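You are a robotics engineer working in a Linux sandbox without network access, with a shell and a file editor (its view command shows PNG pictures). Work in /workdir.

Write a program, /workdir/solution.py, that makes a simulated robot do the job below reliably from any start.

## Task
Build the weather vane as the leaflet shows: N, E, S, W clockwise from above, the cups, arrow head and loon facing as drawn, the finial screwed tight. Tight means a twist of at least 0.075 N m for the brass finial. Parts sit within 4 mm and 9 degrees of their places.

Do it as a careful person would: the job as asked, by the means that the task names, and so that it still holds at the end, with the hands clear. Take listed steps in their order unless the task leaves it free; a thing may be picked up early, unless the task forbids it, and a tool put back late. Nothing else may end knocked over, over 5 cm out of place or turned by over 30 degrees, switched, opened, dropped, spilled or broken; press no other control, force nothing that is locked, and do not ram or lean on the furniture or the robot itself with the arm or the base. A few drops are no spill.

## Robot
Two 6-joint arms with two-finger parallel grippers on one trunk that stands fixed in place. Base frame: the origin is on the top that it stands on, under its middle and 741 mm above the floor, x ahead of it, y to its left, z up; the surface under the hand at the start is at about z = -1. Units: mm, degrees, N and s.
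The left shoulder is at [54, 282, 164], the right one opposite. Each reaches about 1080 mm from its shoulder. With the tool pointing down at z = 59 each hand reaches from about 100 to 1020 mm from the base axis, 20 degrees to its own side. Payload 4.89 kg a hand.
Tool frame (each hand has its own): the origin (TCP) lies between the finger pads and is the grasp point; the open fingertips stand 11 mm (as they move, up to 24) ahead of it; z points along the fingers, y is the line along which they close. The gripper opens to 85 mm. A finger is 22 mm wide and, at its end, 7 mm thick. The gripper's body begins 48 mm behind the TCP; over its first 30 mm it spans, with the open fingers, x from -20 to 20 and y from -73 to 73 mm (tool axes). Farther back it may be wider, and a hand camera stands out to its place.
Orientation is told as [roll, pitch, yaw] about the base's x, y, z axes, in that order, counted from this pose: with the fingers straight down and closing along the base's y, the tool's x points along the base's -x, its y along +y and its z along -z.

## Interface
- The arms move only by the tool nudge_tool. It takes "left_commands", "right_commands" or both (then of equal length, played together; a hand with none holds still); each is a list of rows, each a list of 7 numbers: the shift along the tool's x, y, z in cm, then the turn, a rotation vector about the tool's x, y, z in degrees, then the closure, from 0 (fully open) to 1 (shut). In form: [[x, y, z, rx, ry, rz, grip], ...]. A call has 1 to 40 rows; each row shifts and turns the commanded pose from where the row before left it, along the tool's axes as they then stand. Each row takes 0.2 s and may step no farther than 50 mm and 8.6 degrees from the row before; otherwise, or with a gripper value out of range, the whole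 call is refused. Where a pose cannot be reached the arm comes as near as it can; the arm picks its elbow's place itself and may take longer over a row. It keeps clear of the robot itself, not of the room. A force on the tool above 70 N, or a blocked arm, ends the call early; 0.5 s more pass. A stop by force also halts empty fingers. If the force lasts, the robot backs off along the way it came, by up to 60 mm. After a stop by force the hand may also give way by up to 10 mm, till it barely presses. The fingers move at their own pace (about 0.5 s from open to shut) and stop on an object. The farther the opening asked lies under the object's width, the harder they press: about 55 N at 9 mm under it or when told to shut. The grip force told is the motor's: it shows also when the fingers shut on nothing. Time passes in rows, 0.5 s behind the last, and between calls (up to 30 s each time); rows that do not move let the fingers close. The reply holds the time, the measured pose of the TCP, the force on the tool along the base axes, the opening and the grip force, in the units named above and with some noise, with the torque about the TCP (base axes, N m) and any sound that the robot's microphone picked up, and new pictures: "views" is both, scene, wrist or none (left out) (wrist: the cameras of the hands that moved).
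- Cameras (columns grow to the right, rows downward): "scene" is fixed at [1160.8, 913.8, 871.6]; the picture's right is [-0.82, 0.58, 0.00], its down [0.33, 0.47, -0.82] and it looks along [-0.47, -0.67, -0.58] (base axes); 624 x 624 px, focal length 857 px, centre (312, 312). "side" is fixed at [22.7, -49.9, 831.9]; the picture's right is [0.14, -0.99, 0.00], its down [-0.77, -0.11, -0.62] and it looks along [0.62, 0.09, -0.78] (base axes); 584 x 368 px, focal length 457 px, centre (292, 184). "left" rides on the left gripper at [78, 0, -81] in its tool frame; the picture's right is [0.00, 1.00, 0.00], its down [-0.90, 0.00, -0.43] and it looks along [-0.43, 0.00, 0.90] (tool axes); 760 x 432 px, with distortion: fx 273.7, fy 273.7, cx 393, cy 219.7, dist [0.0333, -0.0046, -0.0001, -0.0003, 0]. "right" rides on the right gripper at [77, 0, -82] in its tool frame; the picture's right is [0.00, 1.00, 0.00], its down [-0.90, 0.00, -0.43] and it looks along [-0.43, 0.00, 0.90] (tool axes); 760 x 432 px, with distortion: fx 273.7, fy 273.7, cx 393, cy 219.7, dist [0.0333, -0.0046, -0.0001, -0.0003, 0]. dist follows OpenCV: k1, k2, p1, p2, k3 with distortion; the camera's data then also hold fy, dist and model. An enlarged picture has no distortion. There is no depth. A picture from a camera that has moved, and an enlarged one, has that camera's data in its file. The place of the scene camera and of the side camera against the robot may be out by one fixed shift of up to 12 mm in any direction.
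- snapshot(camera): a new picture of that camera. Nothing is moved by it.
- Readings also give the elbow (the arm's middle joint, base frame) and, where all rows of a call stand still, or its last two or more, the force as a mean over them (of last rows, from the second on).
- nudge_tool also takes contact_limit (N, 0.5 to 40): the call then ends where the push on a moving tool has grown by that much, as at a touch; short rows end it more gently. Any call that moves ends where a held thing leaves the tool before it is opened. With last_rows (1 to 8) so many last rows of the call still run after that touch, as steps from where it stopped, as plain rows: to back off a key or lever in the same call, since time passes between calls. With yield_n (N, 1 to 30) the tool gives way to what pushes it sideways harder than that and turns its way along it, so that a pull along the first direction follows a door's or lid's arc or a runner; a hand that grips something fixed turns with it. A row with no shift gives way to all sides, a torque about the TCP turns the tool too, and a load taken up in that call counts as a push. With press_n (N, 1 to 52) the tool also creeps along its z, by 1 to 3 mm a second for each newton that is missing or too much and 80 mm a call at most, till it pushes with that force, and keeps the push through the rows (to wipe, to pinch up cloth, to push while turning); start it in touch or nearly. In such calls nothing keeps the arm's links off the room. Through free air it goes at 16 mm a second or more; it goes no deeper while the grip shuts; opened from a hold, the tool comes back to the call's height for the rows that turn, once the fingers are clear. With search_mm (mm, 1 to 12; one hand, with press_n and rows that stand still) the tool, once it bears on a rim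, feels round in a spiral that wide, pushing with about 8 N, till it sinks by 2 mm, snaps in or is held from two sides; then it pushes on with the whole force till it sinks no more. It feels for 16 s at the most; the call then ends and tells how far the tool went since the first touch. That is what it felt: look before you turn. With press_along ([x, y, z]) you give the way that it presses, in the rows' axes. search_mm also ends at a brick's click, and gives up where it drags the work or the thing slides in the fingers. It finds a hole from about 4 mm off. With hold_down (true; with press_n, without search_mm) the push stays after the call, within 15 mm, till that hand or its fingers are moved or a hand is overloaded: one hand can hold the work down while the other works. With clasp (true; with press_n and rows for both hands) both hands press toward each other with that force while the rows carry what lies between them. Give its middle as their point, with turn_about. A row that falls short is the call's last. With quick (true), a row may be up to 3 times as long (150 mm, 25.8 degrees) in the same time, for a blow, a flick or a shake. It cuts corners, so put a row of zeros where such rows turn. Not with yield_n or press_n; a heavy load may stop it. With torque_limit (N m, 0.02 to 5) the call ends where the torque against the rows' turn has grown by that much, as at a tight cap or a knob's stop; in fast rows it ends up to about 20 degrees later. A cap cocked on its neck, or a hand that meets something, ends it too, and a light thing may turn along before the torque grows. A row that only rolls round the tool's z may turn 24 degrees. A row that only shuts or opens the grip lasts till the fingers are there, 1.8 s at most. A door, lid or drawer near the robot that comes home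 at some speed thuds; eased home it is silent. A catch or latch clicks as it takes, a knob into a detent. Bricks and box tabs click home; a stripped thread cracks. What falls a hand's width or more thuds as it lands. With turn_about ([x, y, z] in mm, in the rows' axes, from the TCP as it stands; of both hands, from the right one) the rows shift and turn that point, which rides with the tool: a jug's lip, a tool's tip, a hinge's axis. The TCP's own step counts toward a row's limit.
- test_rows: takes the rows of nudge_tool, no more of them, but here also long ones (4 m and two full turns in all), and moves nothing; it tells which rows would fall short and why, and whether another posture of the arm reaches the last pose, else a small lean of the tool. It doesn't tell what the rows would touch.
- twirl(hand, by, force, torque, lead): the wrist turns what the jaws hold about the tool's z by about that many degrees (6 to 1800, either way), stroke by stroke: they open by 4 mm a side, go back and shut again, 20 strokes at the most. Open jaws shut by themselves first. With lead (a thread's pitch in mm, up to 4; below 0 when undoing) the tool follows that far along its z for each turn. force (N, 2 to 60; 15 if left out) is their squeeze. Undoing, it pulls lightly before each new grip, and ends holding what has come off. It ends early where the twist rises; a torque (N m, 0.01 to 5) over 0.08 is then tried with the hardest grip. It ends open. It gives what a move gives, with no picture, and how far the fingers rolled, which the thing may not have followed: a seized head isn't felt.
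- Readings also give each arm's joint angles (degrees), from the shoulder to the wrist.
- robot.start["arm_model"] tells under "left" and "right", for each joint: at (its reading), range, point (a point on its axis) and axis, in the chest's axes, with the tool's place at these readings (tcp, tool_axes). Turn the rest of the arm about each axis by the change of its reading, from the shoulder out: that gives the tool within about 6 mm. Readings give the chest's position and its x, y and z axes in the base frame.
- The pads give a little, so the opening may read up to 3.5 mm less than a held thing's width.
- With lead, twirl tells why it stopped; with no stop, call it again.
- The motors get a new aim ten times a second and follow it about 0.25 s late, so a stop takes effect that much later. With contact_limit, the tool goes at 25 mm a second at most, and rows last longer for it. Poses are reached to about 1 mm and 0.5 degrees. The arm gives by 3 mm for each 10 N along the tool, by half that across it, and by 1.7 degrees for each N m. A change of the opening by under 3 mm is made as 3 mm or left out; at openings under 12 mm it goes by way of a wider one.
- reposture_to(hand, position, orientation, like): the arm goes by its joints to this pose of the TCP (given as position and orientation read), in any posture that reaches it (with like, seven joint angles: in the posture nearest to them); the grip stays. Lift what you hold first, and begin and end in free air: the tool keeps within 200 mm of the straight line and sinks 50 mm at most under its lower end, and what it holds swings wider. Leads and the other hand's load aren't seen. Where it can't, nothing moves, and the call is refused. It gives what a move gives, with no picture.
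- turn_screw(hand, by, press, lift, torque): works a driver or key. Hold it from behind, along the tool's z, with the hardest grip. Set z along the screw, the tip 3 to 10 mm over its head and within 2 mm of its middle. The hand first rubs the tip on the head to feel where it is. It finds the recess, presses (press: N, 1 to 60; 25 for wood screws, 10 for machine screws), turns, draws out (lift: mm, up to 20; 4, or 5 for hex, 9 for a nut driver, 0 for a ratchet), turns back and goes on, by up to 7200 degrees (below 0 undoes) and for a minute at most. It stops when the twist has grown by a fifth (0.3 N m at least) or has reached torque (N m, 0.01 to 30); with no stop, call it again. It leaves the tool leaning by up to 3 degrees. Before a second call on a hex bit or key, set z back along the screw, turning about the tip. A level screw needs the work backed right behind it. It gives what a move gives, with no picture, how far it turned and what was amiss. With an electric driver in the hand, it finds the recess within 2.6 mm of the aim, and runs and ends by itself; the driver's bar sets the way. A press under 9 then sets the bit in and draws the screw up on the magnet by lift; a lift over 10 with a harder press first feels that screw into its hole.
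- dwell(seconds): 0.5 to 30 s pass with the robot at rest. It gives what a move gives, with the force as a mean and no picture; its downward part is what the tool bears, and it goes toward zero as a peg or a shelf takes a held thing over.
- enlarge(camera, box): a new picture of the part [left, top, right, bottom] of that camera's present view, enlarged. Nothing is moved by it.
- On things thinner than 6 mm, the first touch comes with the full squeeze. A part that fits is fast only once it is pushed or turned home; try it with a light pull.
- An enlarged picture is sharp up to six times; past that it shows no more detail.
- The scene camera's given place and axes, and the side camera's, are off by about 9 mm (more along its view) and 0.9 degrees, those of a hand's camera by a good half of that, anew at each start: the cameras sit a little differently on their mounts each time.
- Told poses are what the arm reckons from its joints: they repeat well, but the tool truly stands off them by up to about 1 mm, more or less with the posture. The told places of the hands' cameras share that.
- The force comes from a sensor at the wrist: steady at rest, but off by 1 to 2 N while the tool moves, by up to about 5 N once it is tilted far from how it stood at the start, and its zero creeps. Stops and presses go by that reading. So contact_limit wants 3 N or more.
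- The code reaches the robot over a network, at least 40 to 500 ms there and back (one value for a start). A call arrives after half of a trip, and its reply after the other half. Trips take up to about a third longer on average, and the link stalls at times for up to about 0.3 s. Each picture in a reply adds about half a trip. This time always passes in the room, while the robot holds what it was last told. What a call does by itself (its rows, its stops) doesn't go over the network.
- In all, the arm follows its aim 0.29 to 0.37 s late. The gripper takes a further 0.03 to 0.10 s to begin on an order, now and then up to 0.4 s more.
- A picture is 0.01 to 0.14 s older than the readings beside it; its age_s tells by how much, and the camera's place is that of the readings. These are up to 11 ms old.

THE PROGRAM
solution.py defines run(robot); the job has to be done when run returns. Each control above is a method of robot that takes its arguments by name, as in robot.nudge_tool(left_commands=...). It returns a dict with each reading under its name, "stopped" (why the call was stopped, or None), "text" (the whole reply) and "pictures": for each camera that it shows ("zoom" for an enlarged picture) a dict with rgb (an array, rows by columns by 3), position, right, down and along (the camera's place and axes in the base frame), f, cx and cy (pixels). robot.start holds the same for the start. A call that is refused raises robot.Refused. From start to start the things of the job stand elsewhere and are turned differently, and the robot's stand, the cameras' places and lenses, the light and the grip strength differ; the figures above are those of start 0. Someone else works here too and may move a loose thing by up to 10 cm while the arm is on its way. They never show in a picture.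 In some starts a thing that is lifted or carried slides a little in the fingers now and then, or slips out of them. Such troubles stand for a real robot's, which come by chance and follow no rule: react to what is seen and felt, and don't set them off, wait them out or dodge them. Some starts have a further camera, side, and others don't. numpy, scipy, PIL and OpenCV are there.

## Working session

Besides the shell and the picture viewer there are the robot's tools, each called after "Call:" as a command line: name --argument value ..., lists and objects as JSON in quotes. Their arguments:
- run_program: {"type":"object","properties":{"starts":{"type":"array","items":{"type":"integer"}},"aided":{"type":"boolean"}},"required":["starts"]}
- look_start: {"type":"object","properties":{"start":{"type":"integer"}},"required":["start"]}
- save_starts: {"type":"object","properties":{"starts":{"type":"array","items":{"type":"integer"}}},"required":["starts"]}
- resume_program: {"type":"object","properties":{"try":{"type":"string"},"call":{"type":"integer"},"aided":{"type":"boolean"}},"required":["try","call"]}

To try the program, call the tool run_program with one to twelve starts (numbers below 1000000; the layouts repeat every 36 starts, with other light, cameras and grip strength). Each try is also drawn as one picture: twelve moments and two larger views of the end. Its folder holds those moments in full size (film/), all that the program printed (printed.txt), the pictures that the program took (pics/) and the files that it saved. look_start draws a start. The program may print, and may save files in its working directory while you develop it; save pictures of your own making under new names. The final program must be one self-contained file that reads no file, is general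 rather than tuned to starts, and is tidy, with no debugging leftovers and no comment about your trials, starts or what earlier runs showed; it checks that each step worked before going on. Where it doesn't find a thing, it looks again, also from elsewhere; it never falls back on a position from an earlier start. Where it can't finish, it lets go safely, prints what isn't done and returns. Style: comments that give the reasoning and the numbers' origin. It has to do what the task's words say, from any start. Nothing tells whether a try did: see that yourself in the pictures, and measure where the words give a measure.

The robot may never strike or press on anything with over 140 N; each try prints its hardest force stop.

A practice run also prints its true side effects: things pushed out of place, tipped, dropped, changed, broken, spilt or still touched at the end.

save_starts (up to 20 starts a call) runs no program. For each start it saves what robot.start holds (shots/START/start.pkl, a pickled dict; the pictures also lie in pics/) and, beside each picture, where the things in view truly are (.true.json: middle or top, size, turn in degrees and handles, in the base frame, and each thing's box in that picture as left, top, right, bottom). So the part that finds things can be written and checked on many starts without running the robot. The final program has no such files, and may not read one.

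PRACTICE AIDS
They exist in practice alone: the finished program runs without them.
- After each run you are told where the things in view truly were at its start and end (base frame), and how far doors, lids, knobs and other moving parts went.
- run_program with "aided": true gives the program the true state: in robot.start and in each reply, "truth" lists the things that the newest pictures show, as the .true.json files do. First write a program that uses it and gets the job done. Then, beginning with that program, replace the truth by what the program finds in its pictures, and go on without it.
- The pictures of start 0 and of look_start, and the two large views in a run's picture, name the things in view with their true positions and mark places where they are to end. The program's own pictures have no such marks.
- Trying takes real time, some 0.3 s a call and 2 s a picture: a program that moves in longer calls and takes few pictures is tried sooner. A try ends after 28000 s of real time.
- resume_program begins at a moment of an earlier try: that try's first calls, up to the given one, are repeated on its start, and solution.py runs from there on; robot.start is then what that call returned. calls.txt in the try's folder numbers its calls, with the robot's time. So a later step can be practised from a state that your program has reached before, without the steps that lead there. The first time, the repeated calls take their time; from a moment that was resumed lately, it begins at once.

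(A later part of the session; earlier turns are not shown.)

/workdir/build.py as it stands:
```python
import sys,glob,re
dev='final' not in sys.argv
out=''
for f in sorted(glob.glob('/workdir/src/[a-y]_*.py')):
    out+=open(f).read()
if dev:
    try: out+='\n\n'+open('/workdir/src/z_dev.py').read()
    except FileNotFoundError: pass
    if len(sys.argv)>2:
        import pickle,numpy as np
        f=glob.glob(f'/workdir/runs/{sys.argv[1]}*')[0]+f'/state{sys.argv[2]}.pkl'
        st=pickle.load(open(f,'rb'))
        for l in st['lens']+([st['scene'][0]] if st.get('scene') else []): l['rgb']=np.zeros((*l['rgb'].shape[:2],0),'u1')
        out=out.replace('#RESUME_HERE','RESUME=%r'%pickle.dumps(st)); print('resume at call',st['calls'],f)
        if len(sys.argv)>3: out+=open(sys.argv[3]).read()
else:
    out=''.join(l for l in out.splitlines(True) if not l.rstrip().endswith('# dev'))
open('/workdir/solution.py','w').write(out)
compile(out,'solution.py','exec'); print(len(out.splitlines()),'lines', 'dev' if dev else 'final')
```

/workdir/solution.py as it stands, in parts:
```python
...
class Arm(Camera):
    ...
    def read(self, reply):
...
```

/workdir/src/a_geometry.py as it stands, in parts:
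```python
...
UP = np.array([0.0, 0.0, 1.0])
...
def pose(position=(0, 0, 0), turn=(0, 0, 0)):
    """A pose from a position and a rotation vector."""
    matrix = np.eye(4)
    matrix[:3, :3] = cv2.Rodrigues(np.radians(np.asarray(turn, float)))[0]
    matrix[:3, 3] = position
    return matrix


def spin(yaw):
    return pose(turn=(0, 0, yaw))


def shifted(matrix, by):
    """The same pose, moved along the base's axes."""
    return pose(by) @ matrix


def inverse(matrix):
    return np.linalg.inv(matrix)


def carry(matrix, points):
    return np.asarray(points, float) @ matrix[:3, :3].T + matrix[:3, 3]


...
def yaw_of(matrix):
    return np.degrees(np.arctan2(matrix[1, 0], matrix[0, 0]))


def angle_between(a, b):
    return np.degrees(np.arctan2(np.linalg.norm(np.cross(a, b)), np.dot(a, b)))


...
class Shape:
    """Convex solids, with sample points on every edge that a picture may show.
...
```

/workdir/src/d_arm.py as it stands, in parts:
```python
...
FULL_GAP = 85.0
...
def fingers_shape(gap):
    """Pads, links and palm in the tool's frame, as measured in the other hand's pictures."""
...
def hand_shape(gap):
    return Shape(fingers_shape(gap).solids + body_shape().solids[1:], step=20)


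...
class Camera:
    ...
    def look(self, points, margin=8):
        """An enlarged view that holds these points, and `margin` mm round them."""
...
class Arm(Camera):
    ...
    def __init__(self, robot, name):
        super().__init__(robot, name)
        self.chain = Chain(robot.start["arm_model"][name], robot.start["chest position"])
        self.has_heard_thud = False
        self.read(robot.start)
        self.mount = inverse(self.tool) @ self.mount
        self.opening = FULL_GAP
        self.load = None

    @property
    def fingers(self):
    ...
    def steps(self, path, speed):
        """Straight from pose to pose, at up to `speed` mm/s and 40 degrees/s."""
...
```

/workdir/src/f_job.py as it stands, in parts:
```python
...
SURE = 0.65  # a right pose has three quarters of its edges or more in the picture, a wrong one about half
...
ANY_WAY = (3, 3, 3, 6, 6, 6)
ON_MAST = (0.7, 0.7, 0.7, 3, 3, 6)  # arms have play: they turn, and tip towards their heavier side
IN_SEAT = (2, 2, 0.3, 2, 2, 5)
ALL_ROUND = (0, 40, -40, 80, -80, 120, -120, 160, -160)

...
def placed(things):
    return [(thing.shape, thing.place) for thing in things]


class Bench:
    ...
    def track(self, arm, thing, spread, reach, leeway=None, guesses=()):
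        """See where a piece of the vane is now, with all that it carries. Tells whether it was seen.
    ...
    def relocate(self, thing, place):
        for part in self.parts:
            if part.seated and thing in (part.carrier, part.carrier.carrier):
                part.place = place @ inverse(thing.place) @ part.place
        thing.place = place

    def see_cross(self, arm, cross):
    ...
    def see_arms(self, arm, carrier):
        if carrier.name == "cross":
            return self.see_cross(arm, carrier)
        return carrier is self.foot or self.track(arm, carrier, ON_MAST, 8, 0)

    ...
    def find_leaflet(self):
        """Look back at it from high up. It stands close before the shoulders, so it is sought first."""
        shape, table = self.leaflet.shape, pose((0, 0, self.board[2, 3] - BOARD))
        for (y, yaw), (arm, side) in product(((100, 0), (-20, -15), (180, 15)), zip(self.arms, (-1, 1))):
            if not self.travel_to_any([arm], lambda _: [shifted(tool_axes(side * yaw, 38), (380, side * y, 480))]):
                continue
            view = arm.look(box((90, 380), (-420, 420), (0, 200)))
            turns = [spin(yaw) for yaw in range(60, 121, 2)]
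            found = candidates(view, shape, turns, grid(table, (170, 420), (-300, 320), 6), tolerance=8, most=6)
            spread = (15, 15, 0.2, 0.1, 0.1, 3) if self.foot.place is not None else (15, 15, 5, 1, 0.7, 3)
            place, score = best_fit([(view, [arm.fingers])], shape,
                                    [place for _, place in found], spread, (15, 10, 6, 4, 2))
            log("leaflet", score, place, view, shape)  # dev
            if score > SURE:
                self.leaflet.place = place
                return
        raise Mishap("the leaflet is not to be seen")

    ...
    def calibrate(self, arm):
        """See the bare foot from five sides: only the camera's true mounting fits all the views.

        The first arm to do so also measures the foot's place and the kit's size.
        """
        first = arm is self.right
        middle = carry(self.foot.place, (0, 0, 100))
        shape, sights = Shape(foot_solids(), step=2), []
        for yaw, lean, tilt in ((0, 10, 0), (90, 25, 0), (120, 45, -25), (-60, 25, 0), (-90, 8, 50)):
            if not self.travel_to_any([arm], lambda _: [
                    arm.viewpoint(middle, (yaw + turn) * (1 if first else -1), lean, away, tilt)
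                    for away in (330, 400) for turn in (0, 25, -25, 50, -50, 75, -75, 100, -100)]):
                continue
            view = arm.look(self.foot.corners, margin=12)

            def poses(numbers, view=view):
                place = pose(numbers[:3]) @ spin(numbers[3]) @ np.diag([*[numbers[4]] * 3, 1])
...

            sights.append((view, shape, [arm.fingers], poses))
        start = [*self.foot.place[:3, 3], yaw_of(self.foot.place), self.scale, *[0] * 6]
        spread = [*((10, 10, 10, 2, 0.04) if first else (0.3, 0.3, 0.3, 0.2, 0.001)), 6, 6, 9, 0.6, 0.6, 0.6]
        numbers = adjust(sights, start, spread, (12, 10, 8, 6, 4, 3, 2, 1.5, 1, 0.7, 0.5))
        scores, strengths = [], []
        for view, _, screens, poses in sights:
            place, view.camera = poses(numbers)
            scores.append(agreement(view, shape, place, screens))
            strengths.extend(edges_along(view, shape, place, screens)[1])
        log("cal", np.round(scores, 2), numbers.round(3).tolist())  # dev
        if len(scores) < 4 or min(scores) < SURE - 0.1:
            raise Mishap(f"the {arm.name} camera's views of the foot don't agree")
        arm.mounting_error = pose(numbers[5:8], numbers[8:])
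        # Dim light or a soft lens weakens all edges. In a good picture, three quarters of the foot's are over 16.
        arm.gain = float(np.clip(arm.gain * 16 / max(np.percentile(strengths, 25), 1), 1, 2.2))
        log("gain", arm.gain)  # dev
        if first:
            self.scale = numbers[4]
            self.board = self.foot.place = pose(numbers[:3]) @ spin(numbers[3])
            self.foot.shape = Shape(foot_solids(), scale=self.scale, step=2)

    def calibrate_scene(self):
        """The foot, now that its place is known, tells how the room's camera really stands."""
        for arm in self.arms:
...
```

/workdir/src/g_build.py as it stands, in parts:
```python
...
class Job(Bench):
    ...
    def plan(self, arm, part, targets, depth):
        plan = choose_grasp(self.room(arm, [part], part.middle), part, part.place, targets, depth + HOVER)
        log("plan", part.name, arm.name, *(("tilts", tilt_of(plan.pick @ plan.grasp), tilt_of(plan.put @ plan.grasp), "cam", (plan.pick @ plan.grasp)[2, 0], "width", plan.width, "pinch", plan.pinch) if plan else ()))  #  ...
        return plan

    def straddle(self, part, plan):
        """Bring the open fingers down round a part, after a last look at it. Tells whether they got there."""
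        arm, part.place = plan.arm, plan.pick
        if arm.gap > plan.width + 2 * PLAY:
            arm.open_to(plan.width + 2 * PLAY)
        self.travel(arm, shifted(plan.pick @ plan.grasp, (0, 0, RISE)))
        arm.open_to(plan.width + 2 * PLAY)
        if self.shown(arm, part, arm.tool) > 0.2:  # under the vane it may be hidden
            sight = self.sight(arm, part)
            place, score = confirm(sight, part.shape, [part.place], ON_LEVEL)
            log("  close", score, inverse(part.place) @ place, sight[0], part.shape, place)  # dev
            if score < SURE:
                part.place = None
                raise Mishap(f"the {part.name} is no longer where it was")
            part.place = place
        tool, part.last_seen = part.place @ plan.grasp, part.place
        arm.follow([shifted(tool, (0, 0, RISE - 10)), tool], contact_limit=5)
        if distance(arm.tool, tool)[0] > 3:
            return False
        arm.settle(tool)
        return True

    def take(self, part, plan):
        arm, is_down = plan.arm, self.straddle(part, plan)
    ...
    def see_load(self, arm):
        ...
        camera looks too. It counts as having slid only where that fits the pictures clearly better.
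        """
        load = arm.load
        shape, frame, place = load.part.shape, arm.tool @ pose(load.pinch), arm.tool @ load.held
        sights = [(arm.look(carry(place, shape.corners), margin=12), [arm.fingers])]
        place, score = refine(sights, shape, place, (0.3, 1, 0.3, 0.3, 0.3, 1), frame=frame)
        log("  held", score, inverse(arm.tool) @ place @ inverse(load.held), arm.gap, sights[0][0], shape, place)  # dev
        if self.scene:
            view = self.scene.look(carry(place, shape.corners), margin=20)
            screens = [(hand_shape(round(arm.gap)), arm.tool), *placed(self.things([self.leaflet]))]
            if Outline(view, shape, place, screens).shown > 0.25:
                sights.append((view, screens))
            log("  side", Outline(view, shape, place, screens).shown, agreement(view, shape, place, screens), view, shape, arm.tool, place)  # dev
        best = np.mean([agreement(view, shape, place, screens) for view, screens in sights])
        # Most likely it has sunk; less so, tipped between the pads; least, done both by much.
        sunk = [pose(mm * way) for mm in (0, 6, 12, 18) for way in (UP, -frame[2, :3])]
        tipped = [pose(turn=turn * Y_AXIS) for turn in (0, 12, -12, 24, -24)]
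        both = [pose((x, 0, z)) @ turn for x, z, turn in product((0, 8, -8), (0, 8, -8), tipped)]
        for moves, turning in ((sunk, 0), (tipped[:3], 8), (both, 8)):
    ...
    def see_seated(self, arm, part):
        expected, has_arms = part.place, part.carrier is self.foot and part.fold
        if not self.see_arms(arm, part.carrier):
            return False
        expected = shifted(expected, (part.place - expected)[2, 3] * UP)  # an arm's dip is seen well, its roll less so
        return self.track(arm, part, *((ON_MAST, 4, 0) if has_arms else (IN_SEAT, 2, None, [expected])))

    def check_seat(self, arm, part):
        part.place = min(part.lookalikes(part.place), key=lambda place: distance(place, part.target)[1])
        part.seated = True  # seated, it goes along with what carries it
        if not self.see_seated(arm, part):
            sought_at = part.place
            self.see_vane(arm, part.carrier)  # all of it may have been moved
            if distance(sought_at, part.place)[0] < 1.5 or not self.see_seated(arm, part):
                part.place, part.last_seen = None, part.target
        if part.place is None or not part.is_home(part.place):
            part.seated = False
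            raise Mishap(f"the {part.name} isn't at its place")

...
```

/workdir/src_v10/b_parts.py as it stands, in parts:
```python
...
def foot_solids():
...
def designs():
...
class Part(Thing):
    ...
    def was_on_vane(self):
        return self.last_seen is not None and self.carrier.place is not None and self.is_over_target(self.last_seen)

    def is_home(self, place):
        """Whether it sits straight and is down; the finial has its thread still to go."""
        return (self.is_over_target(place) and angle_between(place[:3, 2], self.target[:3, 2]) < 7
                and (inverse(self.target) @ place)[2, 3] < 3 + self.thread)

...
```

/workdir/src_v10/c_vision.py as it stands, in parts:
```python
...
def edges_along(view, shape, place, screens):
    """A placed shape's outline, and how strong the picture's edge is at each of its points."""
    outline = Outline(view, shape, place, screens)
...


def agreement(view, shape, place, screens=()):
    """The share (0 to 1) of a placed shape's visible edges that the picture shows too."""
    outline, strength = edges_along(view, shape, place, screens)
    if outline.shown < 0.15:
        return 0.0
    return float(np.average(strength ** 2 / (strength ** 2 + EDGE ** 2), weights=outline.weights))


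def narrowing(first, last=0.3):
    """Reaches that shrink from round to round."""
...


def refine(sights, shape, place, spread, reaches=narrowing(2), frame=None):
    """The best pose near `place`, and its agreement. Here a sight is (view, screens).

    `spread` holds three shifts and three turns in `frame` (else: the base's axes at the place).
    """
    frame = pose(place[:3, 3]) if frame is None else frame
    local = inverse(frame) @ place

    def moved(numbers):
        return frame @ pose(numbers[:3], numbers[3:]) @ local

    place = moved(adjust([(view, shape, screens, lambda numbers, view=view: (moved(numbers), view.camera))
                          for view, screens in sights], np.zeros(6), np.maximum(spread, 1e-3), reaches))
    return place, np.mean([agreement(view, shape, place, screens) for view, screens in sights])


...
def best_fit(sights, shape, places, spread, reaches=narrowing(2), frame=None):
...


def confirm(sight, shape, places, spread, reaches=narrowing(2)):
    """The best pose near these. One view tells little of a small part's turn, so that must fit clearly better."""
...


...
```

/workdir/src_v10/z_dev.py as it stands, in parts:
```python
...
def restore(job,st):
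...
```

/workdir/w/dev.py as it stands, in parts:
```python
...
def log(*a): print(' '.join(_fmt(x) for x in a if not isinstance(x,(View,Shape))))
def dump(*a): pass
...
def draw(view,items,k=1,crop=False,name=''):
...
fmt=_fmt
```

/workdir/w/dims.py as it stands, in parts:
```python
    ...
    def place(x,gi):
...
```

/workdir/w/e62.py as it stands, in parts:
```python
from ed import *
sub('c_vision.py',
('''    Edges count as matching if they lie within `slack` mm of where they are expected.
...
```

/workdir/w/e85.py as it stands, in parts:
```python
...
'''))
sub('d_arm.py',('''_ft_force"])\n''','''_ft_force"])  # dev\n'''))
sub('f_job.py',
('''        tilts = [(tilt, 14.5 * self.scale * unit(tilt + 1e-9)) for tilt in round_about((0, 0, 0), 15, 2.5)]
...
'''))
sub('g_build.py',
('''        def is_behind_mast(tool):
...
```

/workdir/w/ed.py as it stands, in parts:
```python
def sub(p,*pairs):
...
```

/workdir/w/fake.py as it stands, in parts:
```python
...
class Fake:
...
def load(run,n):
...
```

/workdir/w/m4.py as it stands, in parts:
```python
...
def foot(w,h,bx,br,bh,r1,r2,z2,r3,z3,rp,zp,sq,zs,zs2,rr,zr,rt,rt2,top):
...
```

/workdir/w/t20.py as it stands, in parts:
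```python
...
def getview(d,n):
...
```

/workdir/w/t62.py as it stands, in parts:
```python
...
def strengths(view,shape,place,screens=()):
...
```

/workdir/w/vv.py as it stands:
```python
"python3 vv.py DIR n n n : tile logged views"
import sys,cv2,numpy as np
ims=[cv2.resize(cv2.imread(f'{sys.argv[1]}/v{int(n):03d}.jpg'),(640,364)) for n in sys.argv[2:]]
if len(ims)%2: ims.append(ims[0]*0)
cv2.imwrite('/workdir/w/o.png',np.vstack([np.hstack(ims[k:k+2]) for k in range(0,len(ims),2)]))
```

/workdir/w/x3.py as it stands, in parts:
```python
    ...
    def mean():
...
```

```bash
cd /workdir/w && cat > t81.py <<'E'
from fake import *
from t20 import getview
d='/workdir/runs/037_start278'
st=pickle.load(open(d+'/state17.pkl','rb')); j=Job(Fake(278)); restore(j,st)
bar,loon,arrow=j.parts[14:17]
print('before',fmt(inverse(j.board)@bar.place),'foot',fmt(inverse(j.board)@j.foot.place),'loon',fmt(inverse(loon.target)@loon.place))
V,p=getview(d,204); tool=V.told@inverse(j.right.mount); scr=[(fingers_shape(32),tool)]
print('cam',fmt(inverse(j.board)@V.camera))
ims=[]
for name,start in (('last',bar.place),('logged',p[-1]),('shifted',bar.place@pose((-1,3,0))),('level',j.board@pose((-1,4,198.5))@spin(3))):
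    for sp in (ON_MAST,(2,2,0.7,1,1,6)):
        q,s=refine([(V,scr+placed([loon,arrow]))],bar.shape,start,sp,narrowing(8)); print(name,sp,'%.2f'%s,fmt(inverse(j.board)@q))
        if name=='last': ims.append(draw(V,[(bar.shape,q)],2))
cv2.imwrite('o.png',np.vstack(ims))
S=[(getview(d,n)[0],()) for n in (205,206,207,208)]
q,s=best_fit(S,loon.shape,[getview(d,207)[1][-1],loon.place],ANY_WAY,narrowing(8)); print('loon',s,fmt(inverse(j.board)@q))
E
python3 t81.py
```

```text
before (-1.9 -0.7 199.4 |0.1 -3.0 2.0) foot (-2.6 -0.5 -0.1 |0.0 0.0 0.3) loon (0.4 0.9 -0.0 |0.1 0.4 0.6)
cam (33.9 150.7 336.9 |140.0 -0.0 7.1)
last (0.7, 0.7, 0.7, 3, 3, 6) 0.58 (-2.0 0.3 197.9 |-4.5 1.8 1.2)
last (2, 2, 0.7, 1, 1, 6) 0.58 (-2.3 3.3 199.8 |-0.4 -0.5 3.6)
logged (0.7, 0.7, 0.7, 3, 3, 6) 0.81 (-1.7 4.0 198.3 |-4.1 3.1 3.3)
logged (2, 2, 0.7, 1, 1, 6) 0.81 (-1.7 4.0 198.3 |-4.2 3.1 3.3)
shifted (0.7, 0.7, 0.7, 3, 3, 6) 0.59 (-2.6 2.2 199.1 |-2.2 0.4 2.8)
shifted (2, 2, 0.7, 1, 1, 6) 0.58 (-2.2 3.6 200.0 |-0.2 -0.6 3.7)
level (0.7, 0.7, 0.7, 3, 3, 6) 0.82 (-1.7 4.2 198.1 |-2.7 3.0 3.3)
level (2, 2, 0.7, 1, 1, 6) 0.84 (-1.9 4.8 198.0 |0.2 2.6 3.7)
loon 0.8466565949379761 (-89.9 -1.1 216.7 |1.0 2.9 3.7)
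```

View /workdir/w/o.png

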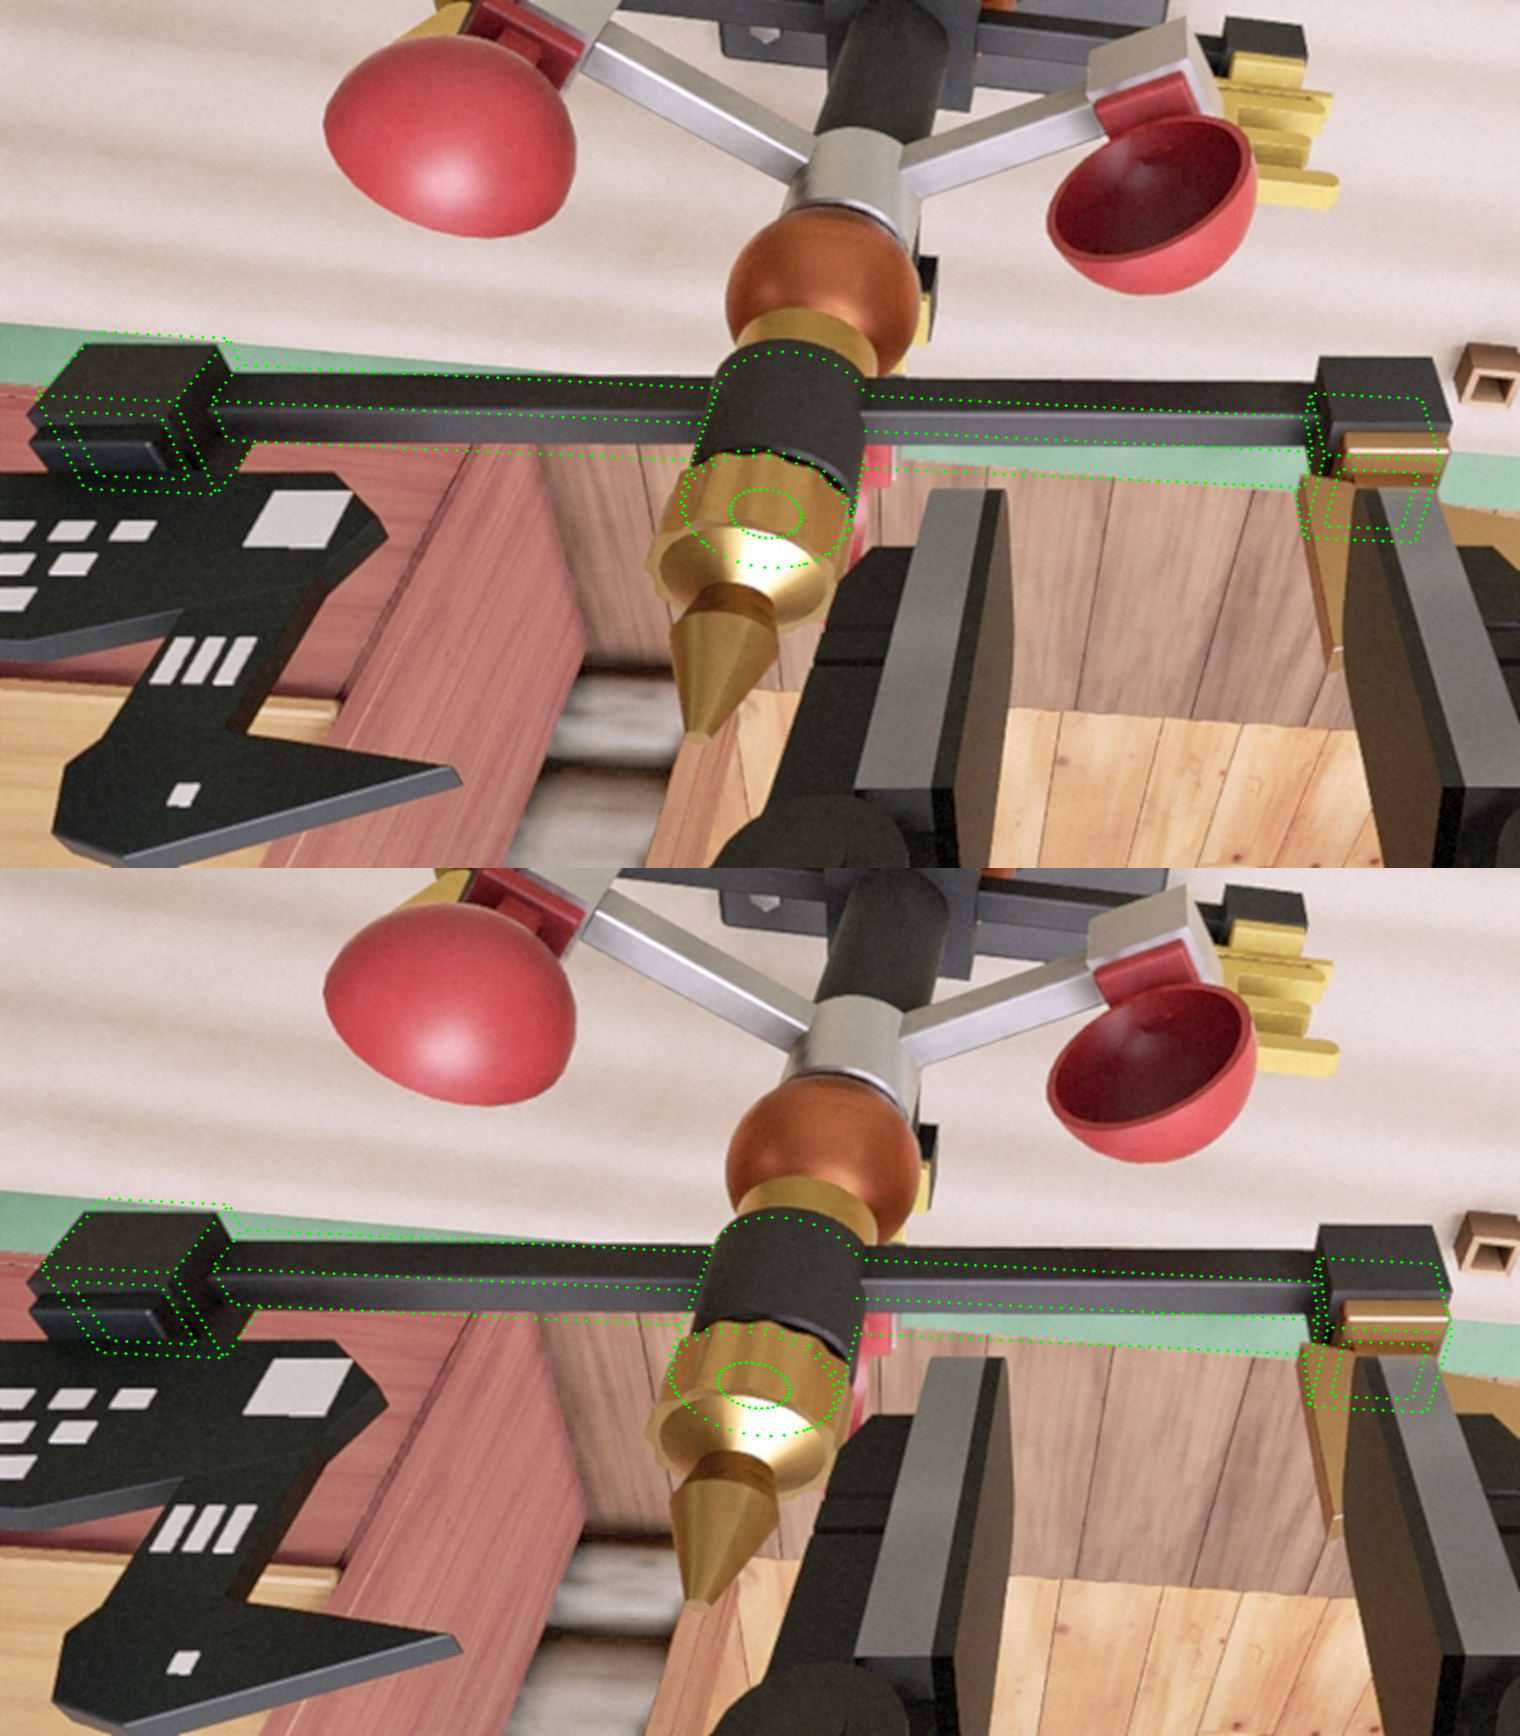

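```bash
cd /workdir && python3 w/vv.py runs/037_start278 19 92 107 136 171 180
```

```text
(no output)
```

View /workdir/w/o.png

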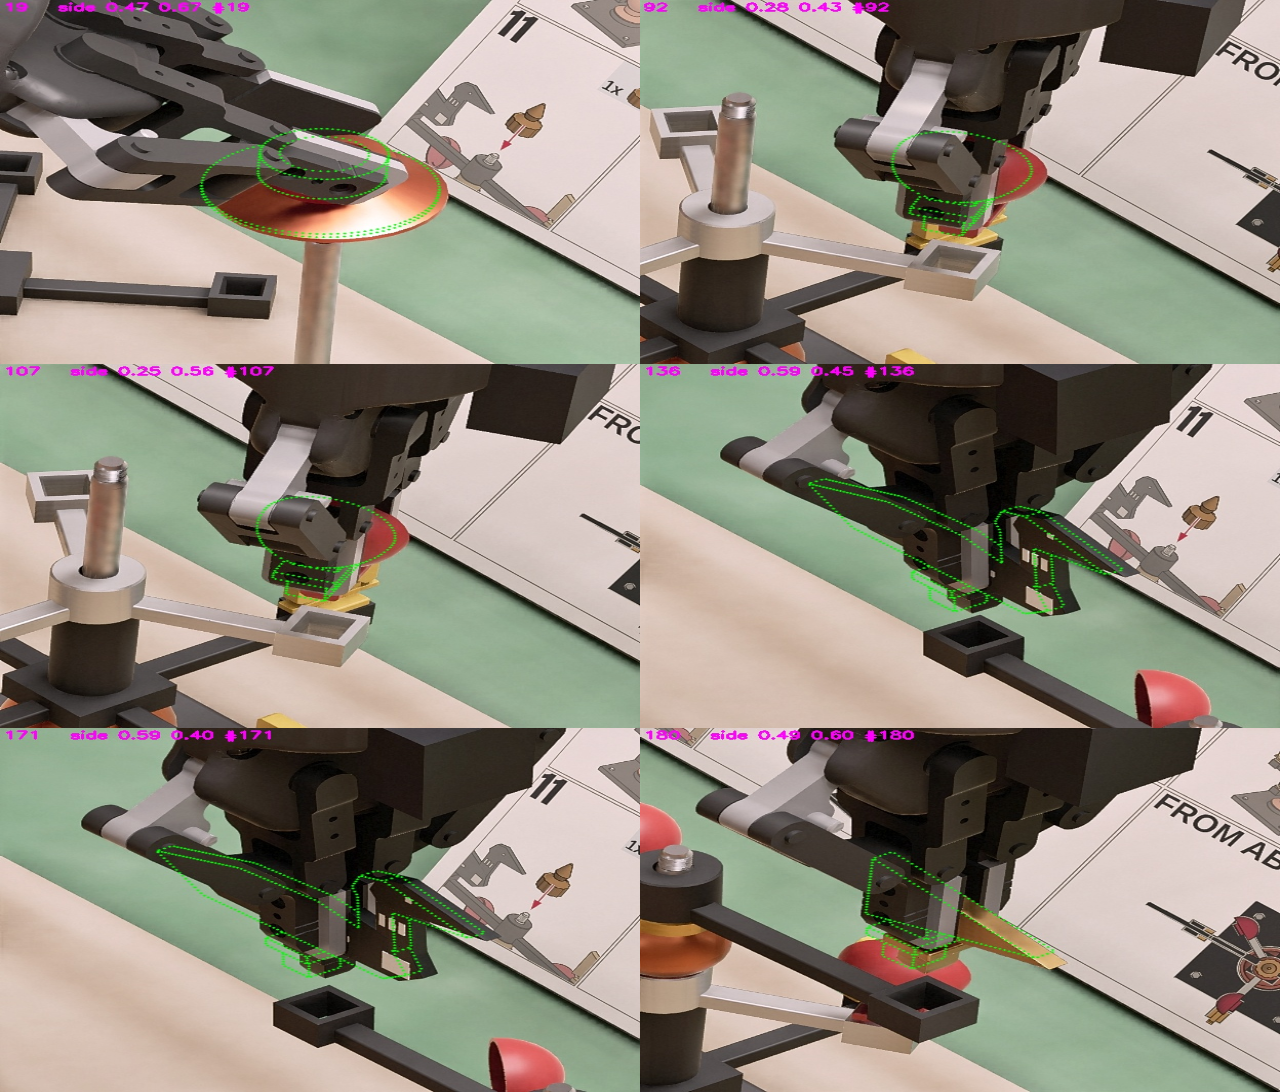

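```bash
cd /workdir/w && cat > t82.py <<'E'
from dev import *
from t20 import getview
import re
from multiprocessing import Pool
D={x.name:x for x in designs()}
def one(d):
    st=pickle.load(open(d+'/state00.pkl','rb')); s=st['scale']; cal=[]; out={'left':[],'right':[]}
    for l in open(d+'/log.txt'):
        if l.startswith('cal'): cal.append(np.array(l.split('[')[2].strip(']\n').split(),float))
        m=re.match(r'plan (.*) (left|right) tilts.*width (\S+)',l)
        if m: name,side,w=m[1],m[2],float(m[3])
        m=re.match(r'  side (\S+) (\S+) #(\d+)',l)
        if m and float(m[1])>0.25:
            V,p=getview(d,int(m[3])); tool,place=p[-2:]; sh=Shape(D[name].solids,D[name].rims,s)
            frame=shifted(V.camera,(place-V.camera)[:3,3])
            q,sc=best_fit([(V,[(hand_shape(round(w)),tool)])],sh,[shifted(place,frame[:3,0]*x) for x in (0,2,-2)],(3,3,0,0,0,0),narrowing(3),frame)
            off=frame[:3,:3].T@(q-place)[:3,3]; bias=frame[:3,:3].T@(cal[-1]-cal[-2])[:3]*(side=='left')
            if sc>0.7: out[side].append(off[:2])
            if side=='left': B=bias
    return '%s R med %s sd %s | L med %s sd %s bias %s'%(d[-12:],np.median(out['right'],0),1.48*np.median(abs(out['right']-np.median(out['right'],0)),0),np.median(out['left'],0),1.48*np.median(abs(out['left']-np.median(out['left'],0)),0),B[:2])
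with Pool(4) as P:
    for r in P.imap(one,sorted(glob.glob('/workdir/runs/03[45]_*'))+['/workdir/runs/037_start278']): print(r)
E
nproc; time python3 t82.py
```

```text
2
034_start235 R med [0.45 0.56] sd [0.16 0.34] | L med [-0.01  0.62] sd [0.48 0.64] bias [-0.08 -0.26]
034_start237 R med [ 0.08 -0.35] sd [0.38 0.7 ] | L med [ 0.57 -0.9 ] sd [0.13 0.58] bias [-0.32  1.17]
034_start240 R med [0.02 0.41] sd [0.17 0.53] | L med [-0.09  0.2 ] sd [0.32 0.75] bias [0.22 0.42]
034_start243 R med [ 0.16 -0.73] sd [0.26 0.29] | L med [ 0.04 -0.2 ] sd [0.52 0.95] bias [-0.08  0.13]
034_start247 R med [0.01 0.43] sd [0.21 0.26] | L med [ 0.41 -0.16] sd [0.26 0.79] bias [-0.26  0.16]
034_start248 R med [-0.2   0.06] sd [0.17 0.28] | L med [0.39 0.03] sd [0.3  0.11] bias [-0.48 -0.48]
034_start249 R med [ 0.46 -0.37] sd [0.2  0.77] | L med [0.43 0.2 ] sd [0.36 0.56] bias [-0.3   0.03]
034_start250 R med [0.2  0.07] sd [0.13 0.22] | L med [-0.78  0.26] sd [0.3  0.37] bias [ 0.85 -0.31]
034_start251 R med [0.18 0.42] sd [0.24 0.74] | L med [0.05 0.06] sd [0.06 0.36] bias [ 0.   -0.52]
034_start252 R med [ 0.49 -0.93] sd [0.32 0.88] | L med [-0.23 -1.09] sd [0.47 0.32] bias [ 0.23 -0.32]
034_start253 R med [-0.24 -0.36] sd [0.39 0.18] | L med [-0.04 -0.72] sd [0.55 1.32] bias [-0.81  0.98]
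034_start254 R med [ 0.44 -0.18] sd [0.48 0.49] | L med [ 0.67 -0.68] sd [0.29 0.19] bias [-0.62  0.74]
035_start255 R med [-0.12  0.04] sd [0.37 0.47] | L med [-0.44  0.45] sd [0.17 0.51] bias [ 0.08 -0.55]
035_start256 R med [-0.13 -0.27] sd [0.22 0.42] | L med [0.41 0.09] sd [0.64 0.42] bias [-0.32 -0.71]
035_start257 R med [ 0.32 -1.08] sd [0.65 0.19] | L med [ 0.85 -1.48] sd [0.41 0.41] bias [-0.78  1.36]
035_start258 R med [-0.01  0.46] sd [0.29 0.89] | L med [0.   0.85] sd [0.5  0.52] bias [-0.13  0.27]
035_start259 R med [0.06 0.03] sd [0.27 0.13] | L med [0.53 0.64] sd [0.28 0.29] bias [-0.71 -0.44]
035_start260 R med [0.07 0.55] sd [0.47 0.34] | L med [-0.41  0.18] sd [0.14 0.35] bias [0.54 0.27]
035_start261 R med [-0.33  0.29] sd [0.55 0.41] | L med [-0.3   0.31] sd [0.45 0.53] bias [-0.09 -0.01]
035_start262 R med [-0.52 -0.19] sd [0.34 0.43] | L med [-0.15 -0.12] sd [0.33 0.27] bias [ 0.15 -0.85]
035_start263 R med [-0.45 -0.2 ] sd [0.41 0.38] | L med [ 0.29 -0.07] sd [0.12 0.27] bias [-0.23  0.1 ]
035_start264 R med [ 0.42 -0.61] sd [0.26 0.28] | L med [-0.03 -1.05] sd [0.34 0.98] bias [-0.02 -0.43]
035_start265 R med [-0.06 -0.12] sd [0.21 0.51] | L med [ 0.71 -0.31] sd [0.21 0.14] bias [-0.79  0.09]
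035_start266 R med [ 0.17 -1.02] sd [0.73 0.24] | L med [ 0.78 -0.94] sd [0.33 0.26] bias [-0.8  -0.68]
037_start278 R med [1.61 0.43] sd [1.17 0.84] | L med [2.54 0.56] sd [1.45 1.27] bias [-3.24 -0.8 ]
real	0m34.053s
user	0m59.003s
sys	0m2.133s
```

```bash
cd /workdir && cat w/ed.py && cat > w/e86.py <<'E'
from ed import *
sub('c_vision.py',
('''    `spread` holds three shifts and three turns in `frame` (else: the base's axes at the place).
    """
    frame = pose(place[:3, 3]) if frame is None else frame''',
'''    `spread` holds three shifts and three turns in `frame` (else: the place's own, made level).
    """
    frame = pose(place[:3, 3]) @ spin(yaw_of(place)) if frame is None else frame'''))
sub('d_arm.py',
('''        self.opening = FULL_GAP
        self.load = None
''','''        self.opening = FULL_GAP
        self.offset = np.zeros(3)  # by how much it reckons places otherwise than the first arm: up to 3 mm
        self.load = None
'''))
sub('f_job.py',
('(15, 15, 5, 1, 0.7, 3)','(15, 15, 5, 0.7, 1, 3)'),
('''IN_SEAT = (2, 2, 0.3, 2, 2, 5)
''','''SEESAW = (0.7, 0.7, 0.7, 0, 3, 6)  # nothing weighs on the bar's sides, and a picture hardly tells its roll
IN_SEAT = (2, 2, 0.3, 2, 2, 5)
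'''),
('''        for part in self.parts:
            if part.seated and thing in (part.carrier, part.carrier.carrier):
                part.place = place @ inverse(thing.place) @ part.place
        thing.place = place
''','''        """What it carries goes along, and so does the spot where a part was last seen on it."""
        move = place @ inverse(thing.place)
        carried = [part for part in self.parts if thing in (part.carrier, part.carrier.carrier)]
        for part in [part for part in carried if part.was_on_vane()]:
            part.last_seen = move @ part.last_seen
        for part in carried:
            if part.seated:
                part.place = move @ part.place
        thing.place = place
'''),
('''self.track(arm, carrier, ON_MAST, 8, 0)''','''self.track(arm, carrier, SEESAW if carrier.name == "bar" else ON_MAST, 8, 0)'''),
('(-60, 25, 0), (-90, 8, 50))','(-60, 25, 0), (-90, 8, 40))'),
('''            scores.append(agreement(view, shape, place, screens))
            strengths.extend(edges_along(view, shape, place, screens)[1])
''','''            outline, strength = edges_along(view, shape, place, screens)
            if outline.shown > 0.3:  # a camera that sits far back has the palm in its way
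                scores.append(agreement(view, shape, place, screens))
                strengths.extend(strength)
'''),
('''            self.foot.shape = Shape(foot_solids(), scale=self.scale, step=2)

''','''            self.foot.shape = Shape(foot_solids(), scale=self.scale, step=2)
        arm.offset = numbers[:3] - self.foot.place[:3, 3]

'''))
sub('g_build.py',
('''            view = self.scene.look(carry(place, shape.corners), margin=20)
''','''            view = self.scene.look(carry(place, shape.corners), margin=20)
            view.camera = shifted(view.camera, arm.offset)
'''),
('''        arm, part.place = plan.arm, plan.pick
''','''        arm, part.place, part.last_seen = plan.arm, plan.pick, plan.pick
'''),
('''        expected, has_arms = part.place, part.carrier is self.foot and part.fold
        if not self.see_arms(arm, part.carrier):
            return False
        expected = shifted(expected, (part.place - expected)[2, 3] * UP)  # an arm's dip is seen well, its roll less so
        return self.track(arm, part, *((ON_MAST, 4, 0) if has_arms else (IN_SEAT, 2, None, [expected])))
''','''        if part.carrier is self.foot and part.fold:
            return self.track(arm, part, SEESAW if part.name == "bar" else ON_MAST, 4, 0)
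        before = part.place
        if not self.see_arms(arm, part.carrier):
            return False
        before = shifted(before, (part.place - before)[2, 3] * UP)  # an arm's dip is seen well, its roll less so
        return self.track(arm, part, IN_SEAT, 2, None, [before, part.target])
'''),
('''                part.place, part.last_seen = None, part.target
        if part.place is None or not part.is_home(part.place):
            part.seated = False
''','''                part.place = None
        if part.place is not None and not part.is_home(part.place):
            # One view may mislead about a lean, so two more are taken before the part is touched.
            sights = list(islice(self.sights(part), 2))
            place, score = best_fit(sights, part.shape, [part.place, part.target] * bool(sights), ANY_WAY, narrowing(4))
            log("!! second look", part.name, score, inverse(part.target) @ part.place, *([inverse(part.target) @ place] if sights else []))  # dev
            if score >= SURE:
                self.relocate(part, place)
        if part.place is None or not part.is_home(part.place):
            part.seated, part.last_seen = False, part.target
'''))
E
cd w && python3 e86.py && cd .. && python3 build.py && grep -n "last_seen" src/*.py | cut -c1-170
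```

```text
def sub(p,*pairs):
    p='/workdir/src/'+p
    s=open(p).read()
    for a,b in pairs:
        assert s.count(a)==1,(p,a,s.count(a))
        s=s.replace(a,b)
    open(p,'w').write(s)
def cut(p,a,b,new):
    p='/workdir/src/'+p
    s=open(p).read(); assert s.count(a)==1,(a,s.count(a))
    i=s.index(a); j=s.index(b,i) if b else len(s)
    open(p,'w').write(s[:i]+new+s[j:])
2283 lines dev
src/b_parts.py:190:        self.last_seen = None
src/b_parts.py:222:        return self.last_seen is not None and self.carrier.place is not None and self.is_over_target(self.last_seen)
src/b_parts.py:234:        self.place, self.last_seen, self.was_sought = place, place, False
src/f_job.py:196:            part.last_seen = move @ part.last_seen
src/f_job.py:430:        near = (self.board if part.last_seen is None else part.last_seen)[:3, 3] * (1, 1, 0) + UP * self.board[2, 3]
src/g_build.py:38:                part.last_seen, arm.load = arm.tool @ arm.load.held, None
src/g_build.py:39:                log("!! lost at", inverse(self.board) @ part.last_seen)  # dev
src/g_build.py:41:                if part.is_over_target(part.last_seen):
src/g_build.py:73:        arm, part.place, part.last_seen = plan.arm, plan.pick, plan.pick
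src/g_build.py:86:        tool, part.last_seen = part.place @ plan.grasp, part.place
src/g_build.py:175:        part.place = part.last_seen = arm.tool @ arm.load.held
src/g_build.py:222:                    part.place, part.last_seen = None, shifted(part.place, way)
src/g_build.py:425:            part.seated, part.last_seen = False, part.target
src/g_build.py:459:            self.set_down(self.worker, part.last_seen)
src/g_build.py:500:            self.set_down(self.worker, self.worker.load.part.last_seen)
src/z_dev.py:34:    st=dict(scale=job.scale,board=job.board,foot=job.foot.place,leaflet=job.leaflet.place,home=job.leaflet_home,worker=job.worker.name,more=[(p.seat,p.las
src/z_dev.py:48:    for p,(a,b) in zip(job.parts,st.get('more',[])): p.seat,p.last_seen=a,b
```

```bash
cd /workdir/w && cat > t83.py <<'E'
from dev import *
from t20 import getview
import re
from multiprocessing import Pool
D={x.name:x for x in designs()}
def one(d):
    st=pickle.load(open(d+'/state00.pkl','rb')); s=st['scale']; out=[]
    sh={n:Shape(D[n].solids,D[n].rims,s) for n in ('bar','loon','arrow')}; seat={n:shifted(q,(s-1)*q[:3,3]) for n,_,q in steps()}
    for l in open(d+'/log.txt'):
        m=re.match(r'plan (.*) (left|right) tilts.*width (\S+)',l)
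        if m: side,w=m[2],float(m[3])
        m=re.match(r'  track (bar|loon|arrow) (\S+) .*#(\d+)',l)
        if not m: continue
        V,p=getview(d,int(m[3])); old=p[-1]; tool=V.told@inverse(st['mount'][side=='left']); scr=[(fingers_shape(round(w+10)),tool)]
        if m[1]=='bar':
            start=old@inverse(p[0]); e=Rotation.from_matrix(start[:3,:3]).as_euler('xyz',True); start[:3,:3]=Rotation.from_euler('xyz',(0,e[1],e[2]),True).as_matrix()
            bar,sc=confirm((V,scr),sh['bar'],[start],SEESAW,narrowing(8))
            out.append(('bar',d[-3:],m[3],agreement(V,sh['bar'],old,scr),sc,Rotation.from_matrix(old[:3,:3]).as_euler('xyz',True)[0],0))
        else:
            t=bar@seat[m[1]]; q,sc=confirm((V,scr),sh[m[1]],[t],IN_SEAT,narrowing(2))
            out.append((m[1],d[-3:],m[3],agreement(V,sh[m[1]],old,scr),sc,Rotation.from_matrix(q[:3,:3]).as_euler('xyz',True)[0],angle_between(q[:3,2],t[:3,2])))
    return out
with Pool(2) as P: R=sum(P.map(one,sorted(glob.glob('/workdir/runs/03[45]_*'))+['/workdir/runs/037_start278']),[])
for n in ('bar','loon','arrow'):
    A=np.array([r[3:] for r in R if r[0]==n]); print(n,len(A),'mean',A.mean(0),'sd',A.std(0),'min',A.min(0),'max',A.max(0))
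for r in R:
    if abs(r[3]-r[4])>0.06: print(r[:3],np.array(r[3:]))
E
time python3 t83.py
```

```text
bar 184 mean [ 0.87  0.87 -0.66  0.  ] sd [0.07 0.07 1.81 0.  ] min [ 0.57  0.34 -8.19  0.  ] max [0.98 0.98 3.87 0.  ]
loon 54 mean [0.87 0.88 0.1  0.66] sd [0.08 0.05 0.65 0.55] min [ 0.56  0.61 -1.43  0.03] max [0.94 0.94 1.81 2.38]
arrow 56 mean [0.8  0.85 0.03 1.15] sd [0.12 0.07 0.9  0.73] min [ 0.48  0.71 -1.74  0.08] max [0.95 0.96 2.04 3.4 ]
('arrow', '235', '130') [0.9  0.82 1.63 3.4 ]
('arrow', '247', '123') [ 0.85  0.96 -0.92  2.45]
('arrow', '250', '122') [0.84 0.94 0.29 1.45]
('bar', '251', '138') [ 0.71  0.78 -1.25  0.  ]
('arrow', '251', '139') [ 0.85  0.93 -0.33  2.2 ]
('arrow', '258', '121') [ 0.83  0.76 -0.42  1.39]
('bar', '258', '145') [ 0.75  0.81 -7.19  0.  ]
('arrow', '258', '146') [0.58 0.8  0.71 0.8 ]
('arrow', '258', '147') [0.55 0.89 0.31 0.32]
('arrow', '258', '148') [0.56 0.85 0.   0.08]
('arrow', '258', '149') [0.49 0.94 0.25 1.07]
('arrow', '258', '153') [ 0.5   0.79 -0.69  0.82]
('arrow', '258', '154') [ 0.48  0.88 -0.08  0.39]
('arrow', '258', '155') [ 0.66  0.86 -0.58  0.87]
('arrow', '261', '122') [0.85 0.92 1.35 2.  ]
('arrow', '265', '147') [ 0.8   0.74 -1.34  1.91]
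('arrow', '265', '172') [ 0.65  0.78 -0.17  0.17]
('arrow', '266', '121') [0.86 0.93 0.04 1.1 ]
('bar', '266', '143') [ 0.57  0.34 -0.39  0.  ]
('arrow', '266', '147') [ 0.66  0.87 -0.52  0.53]
('bar', '278', '204') [ 0.76  0.57 -3.78  0.  ]
('loon', '278', '205') [0.57 0.85 1.81 2.38]
('loon', '278', '207') [0.68 0.89 0.42 0.38]
real	0m15.577s
user	0m27.077s
sys	0m1.255s
```

```bash
cd /workdir && cp -r src src_v11 && python3 build.py && python3 -c "import ast;ast.parse(open('solution.py').read())"
```

```text
2283 lines dev
```

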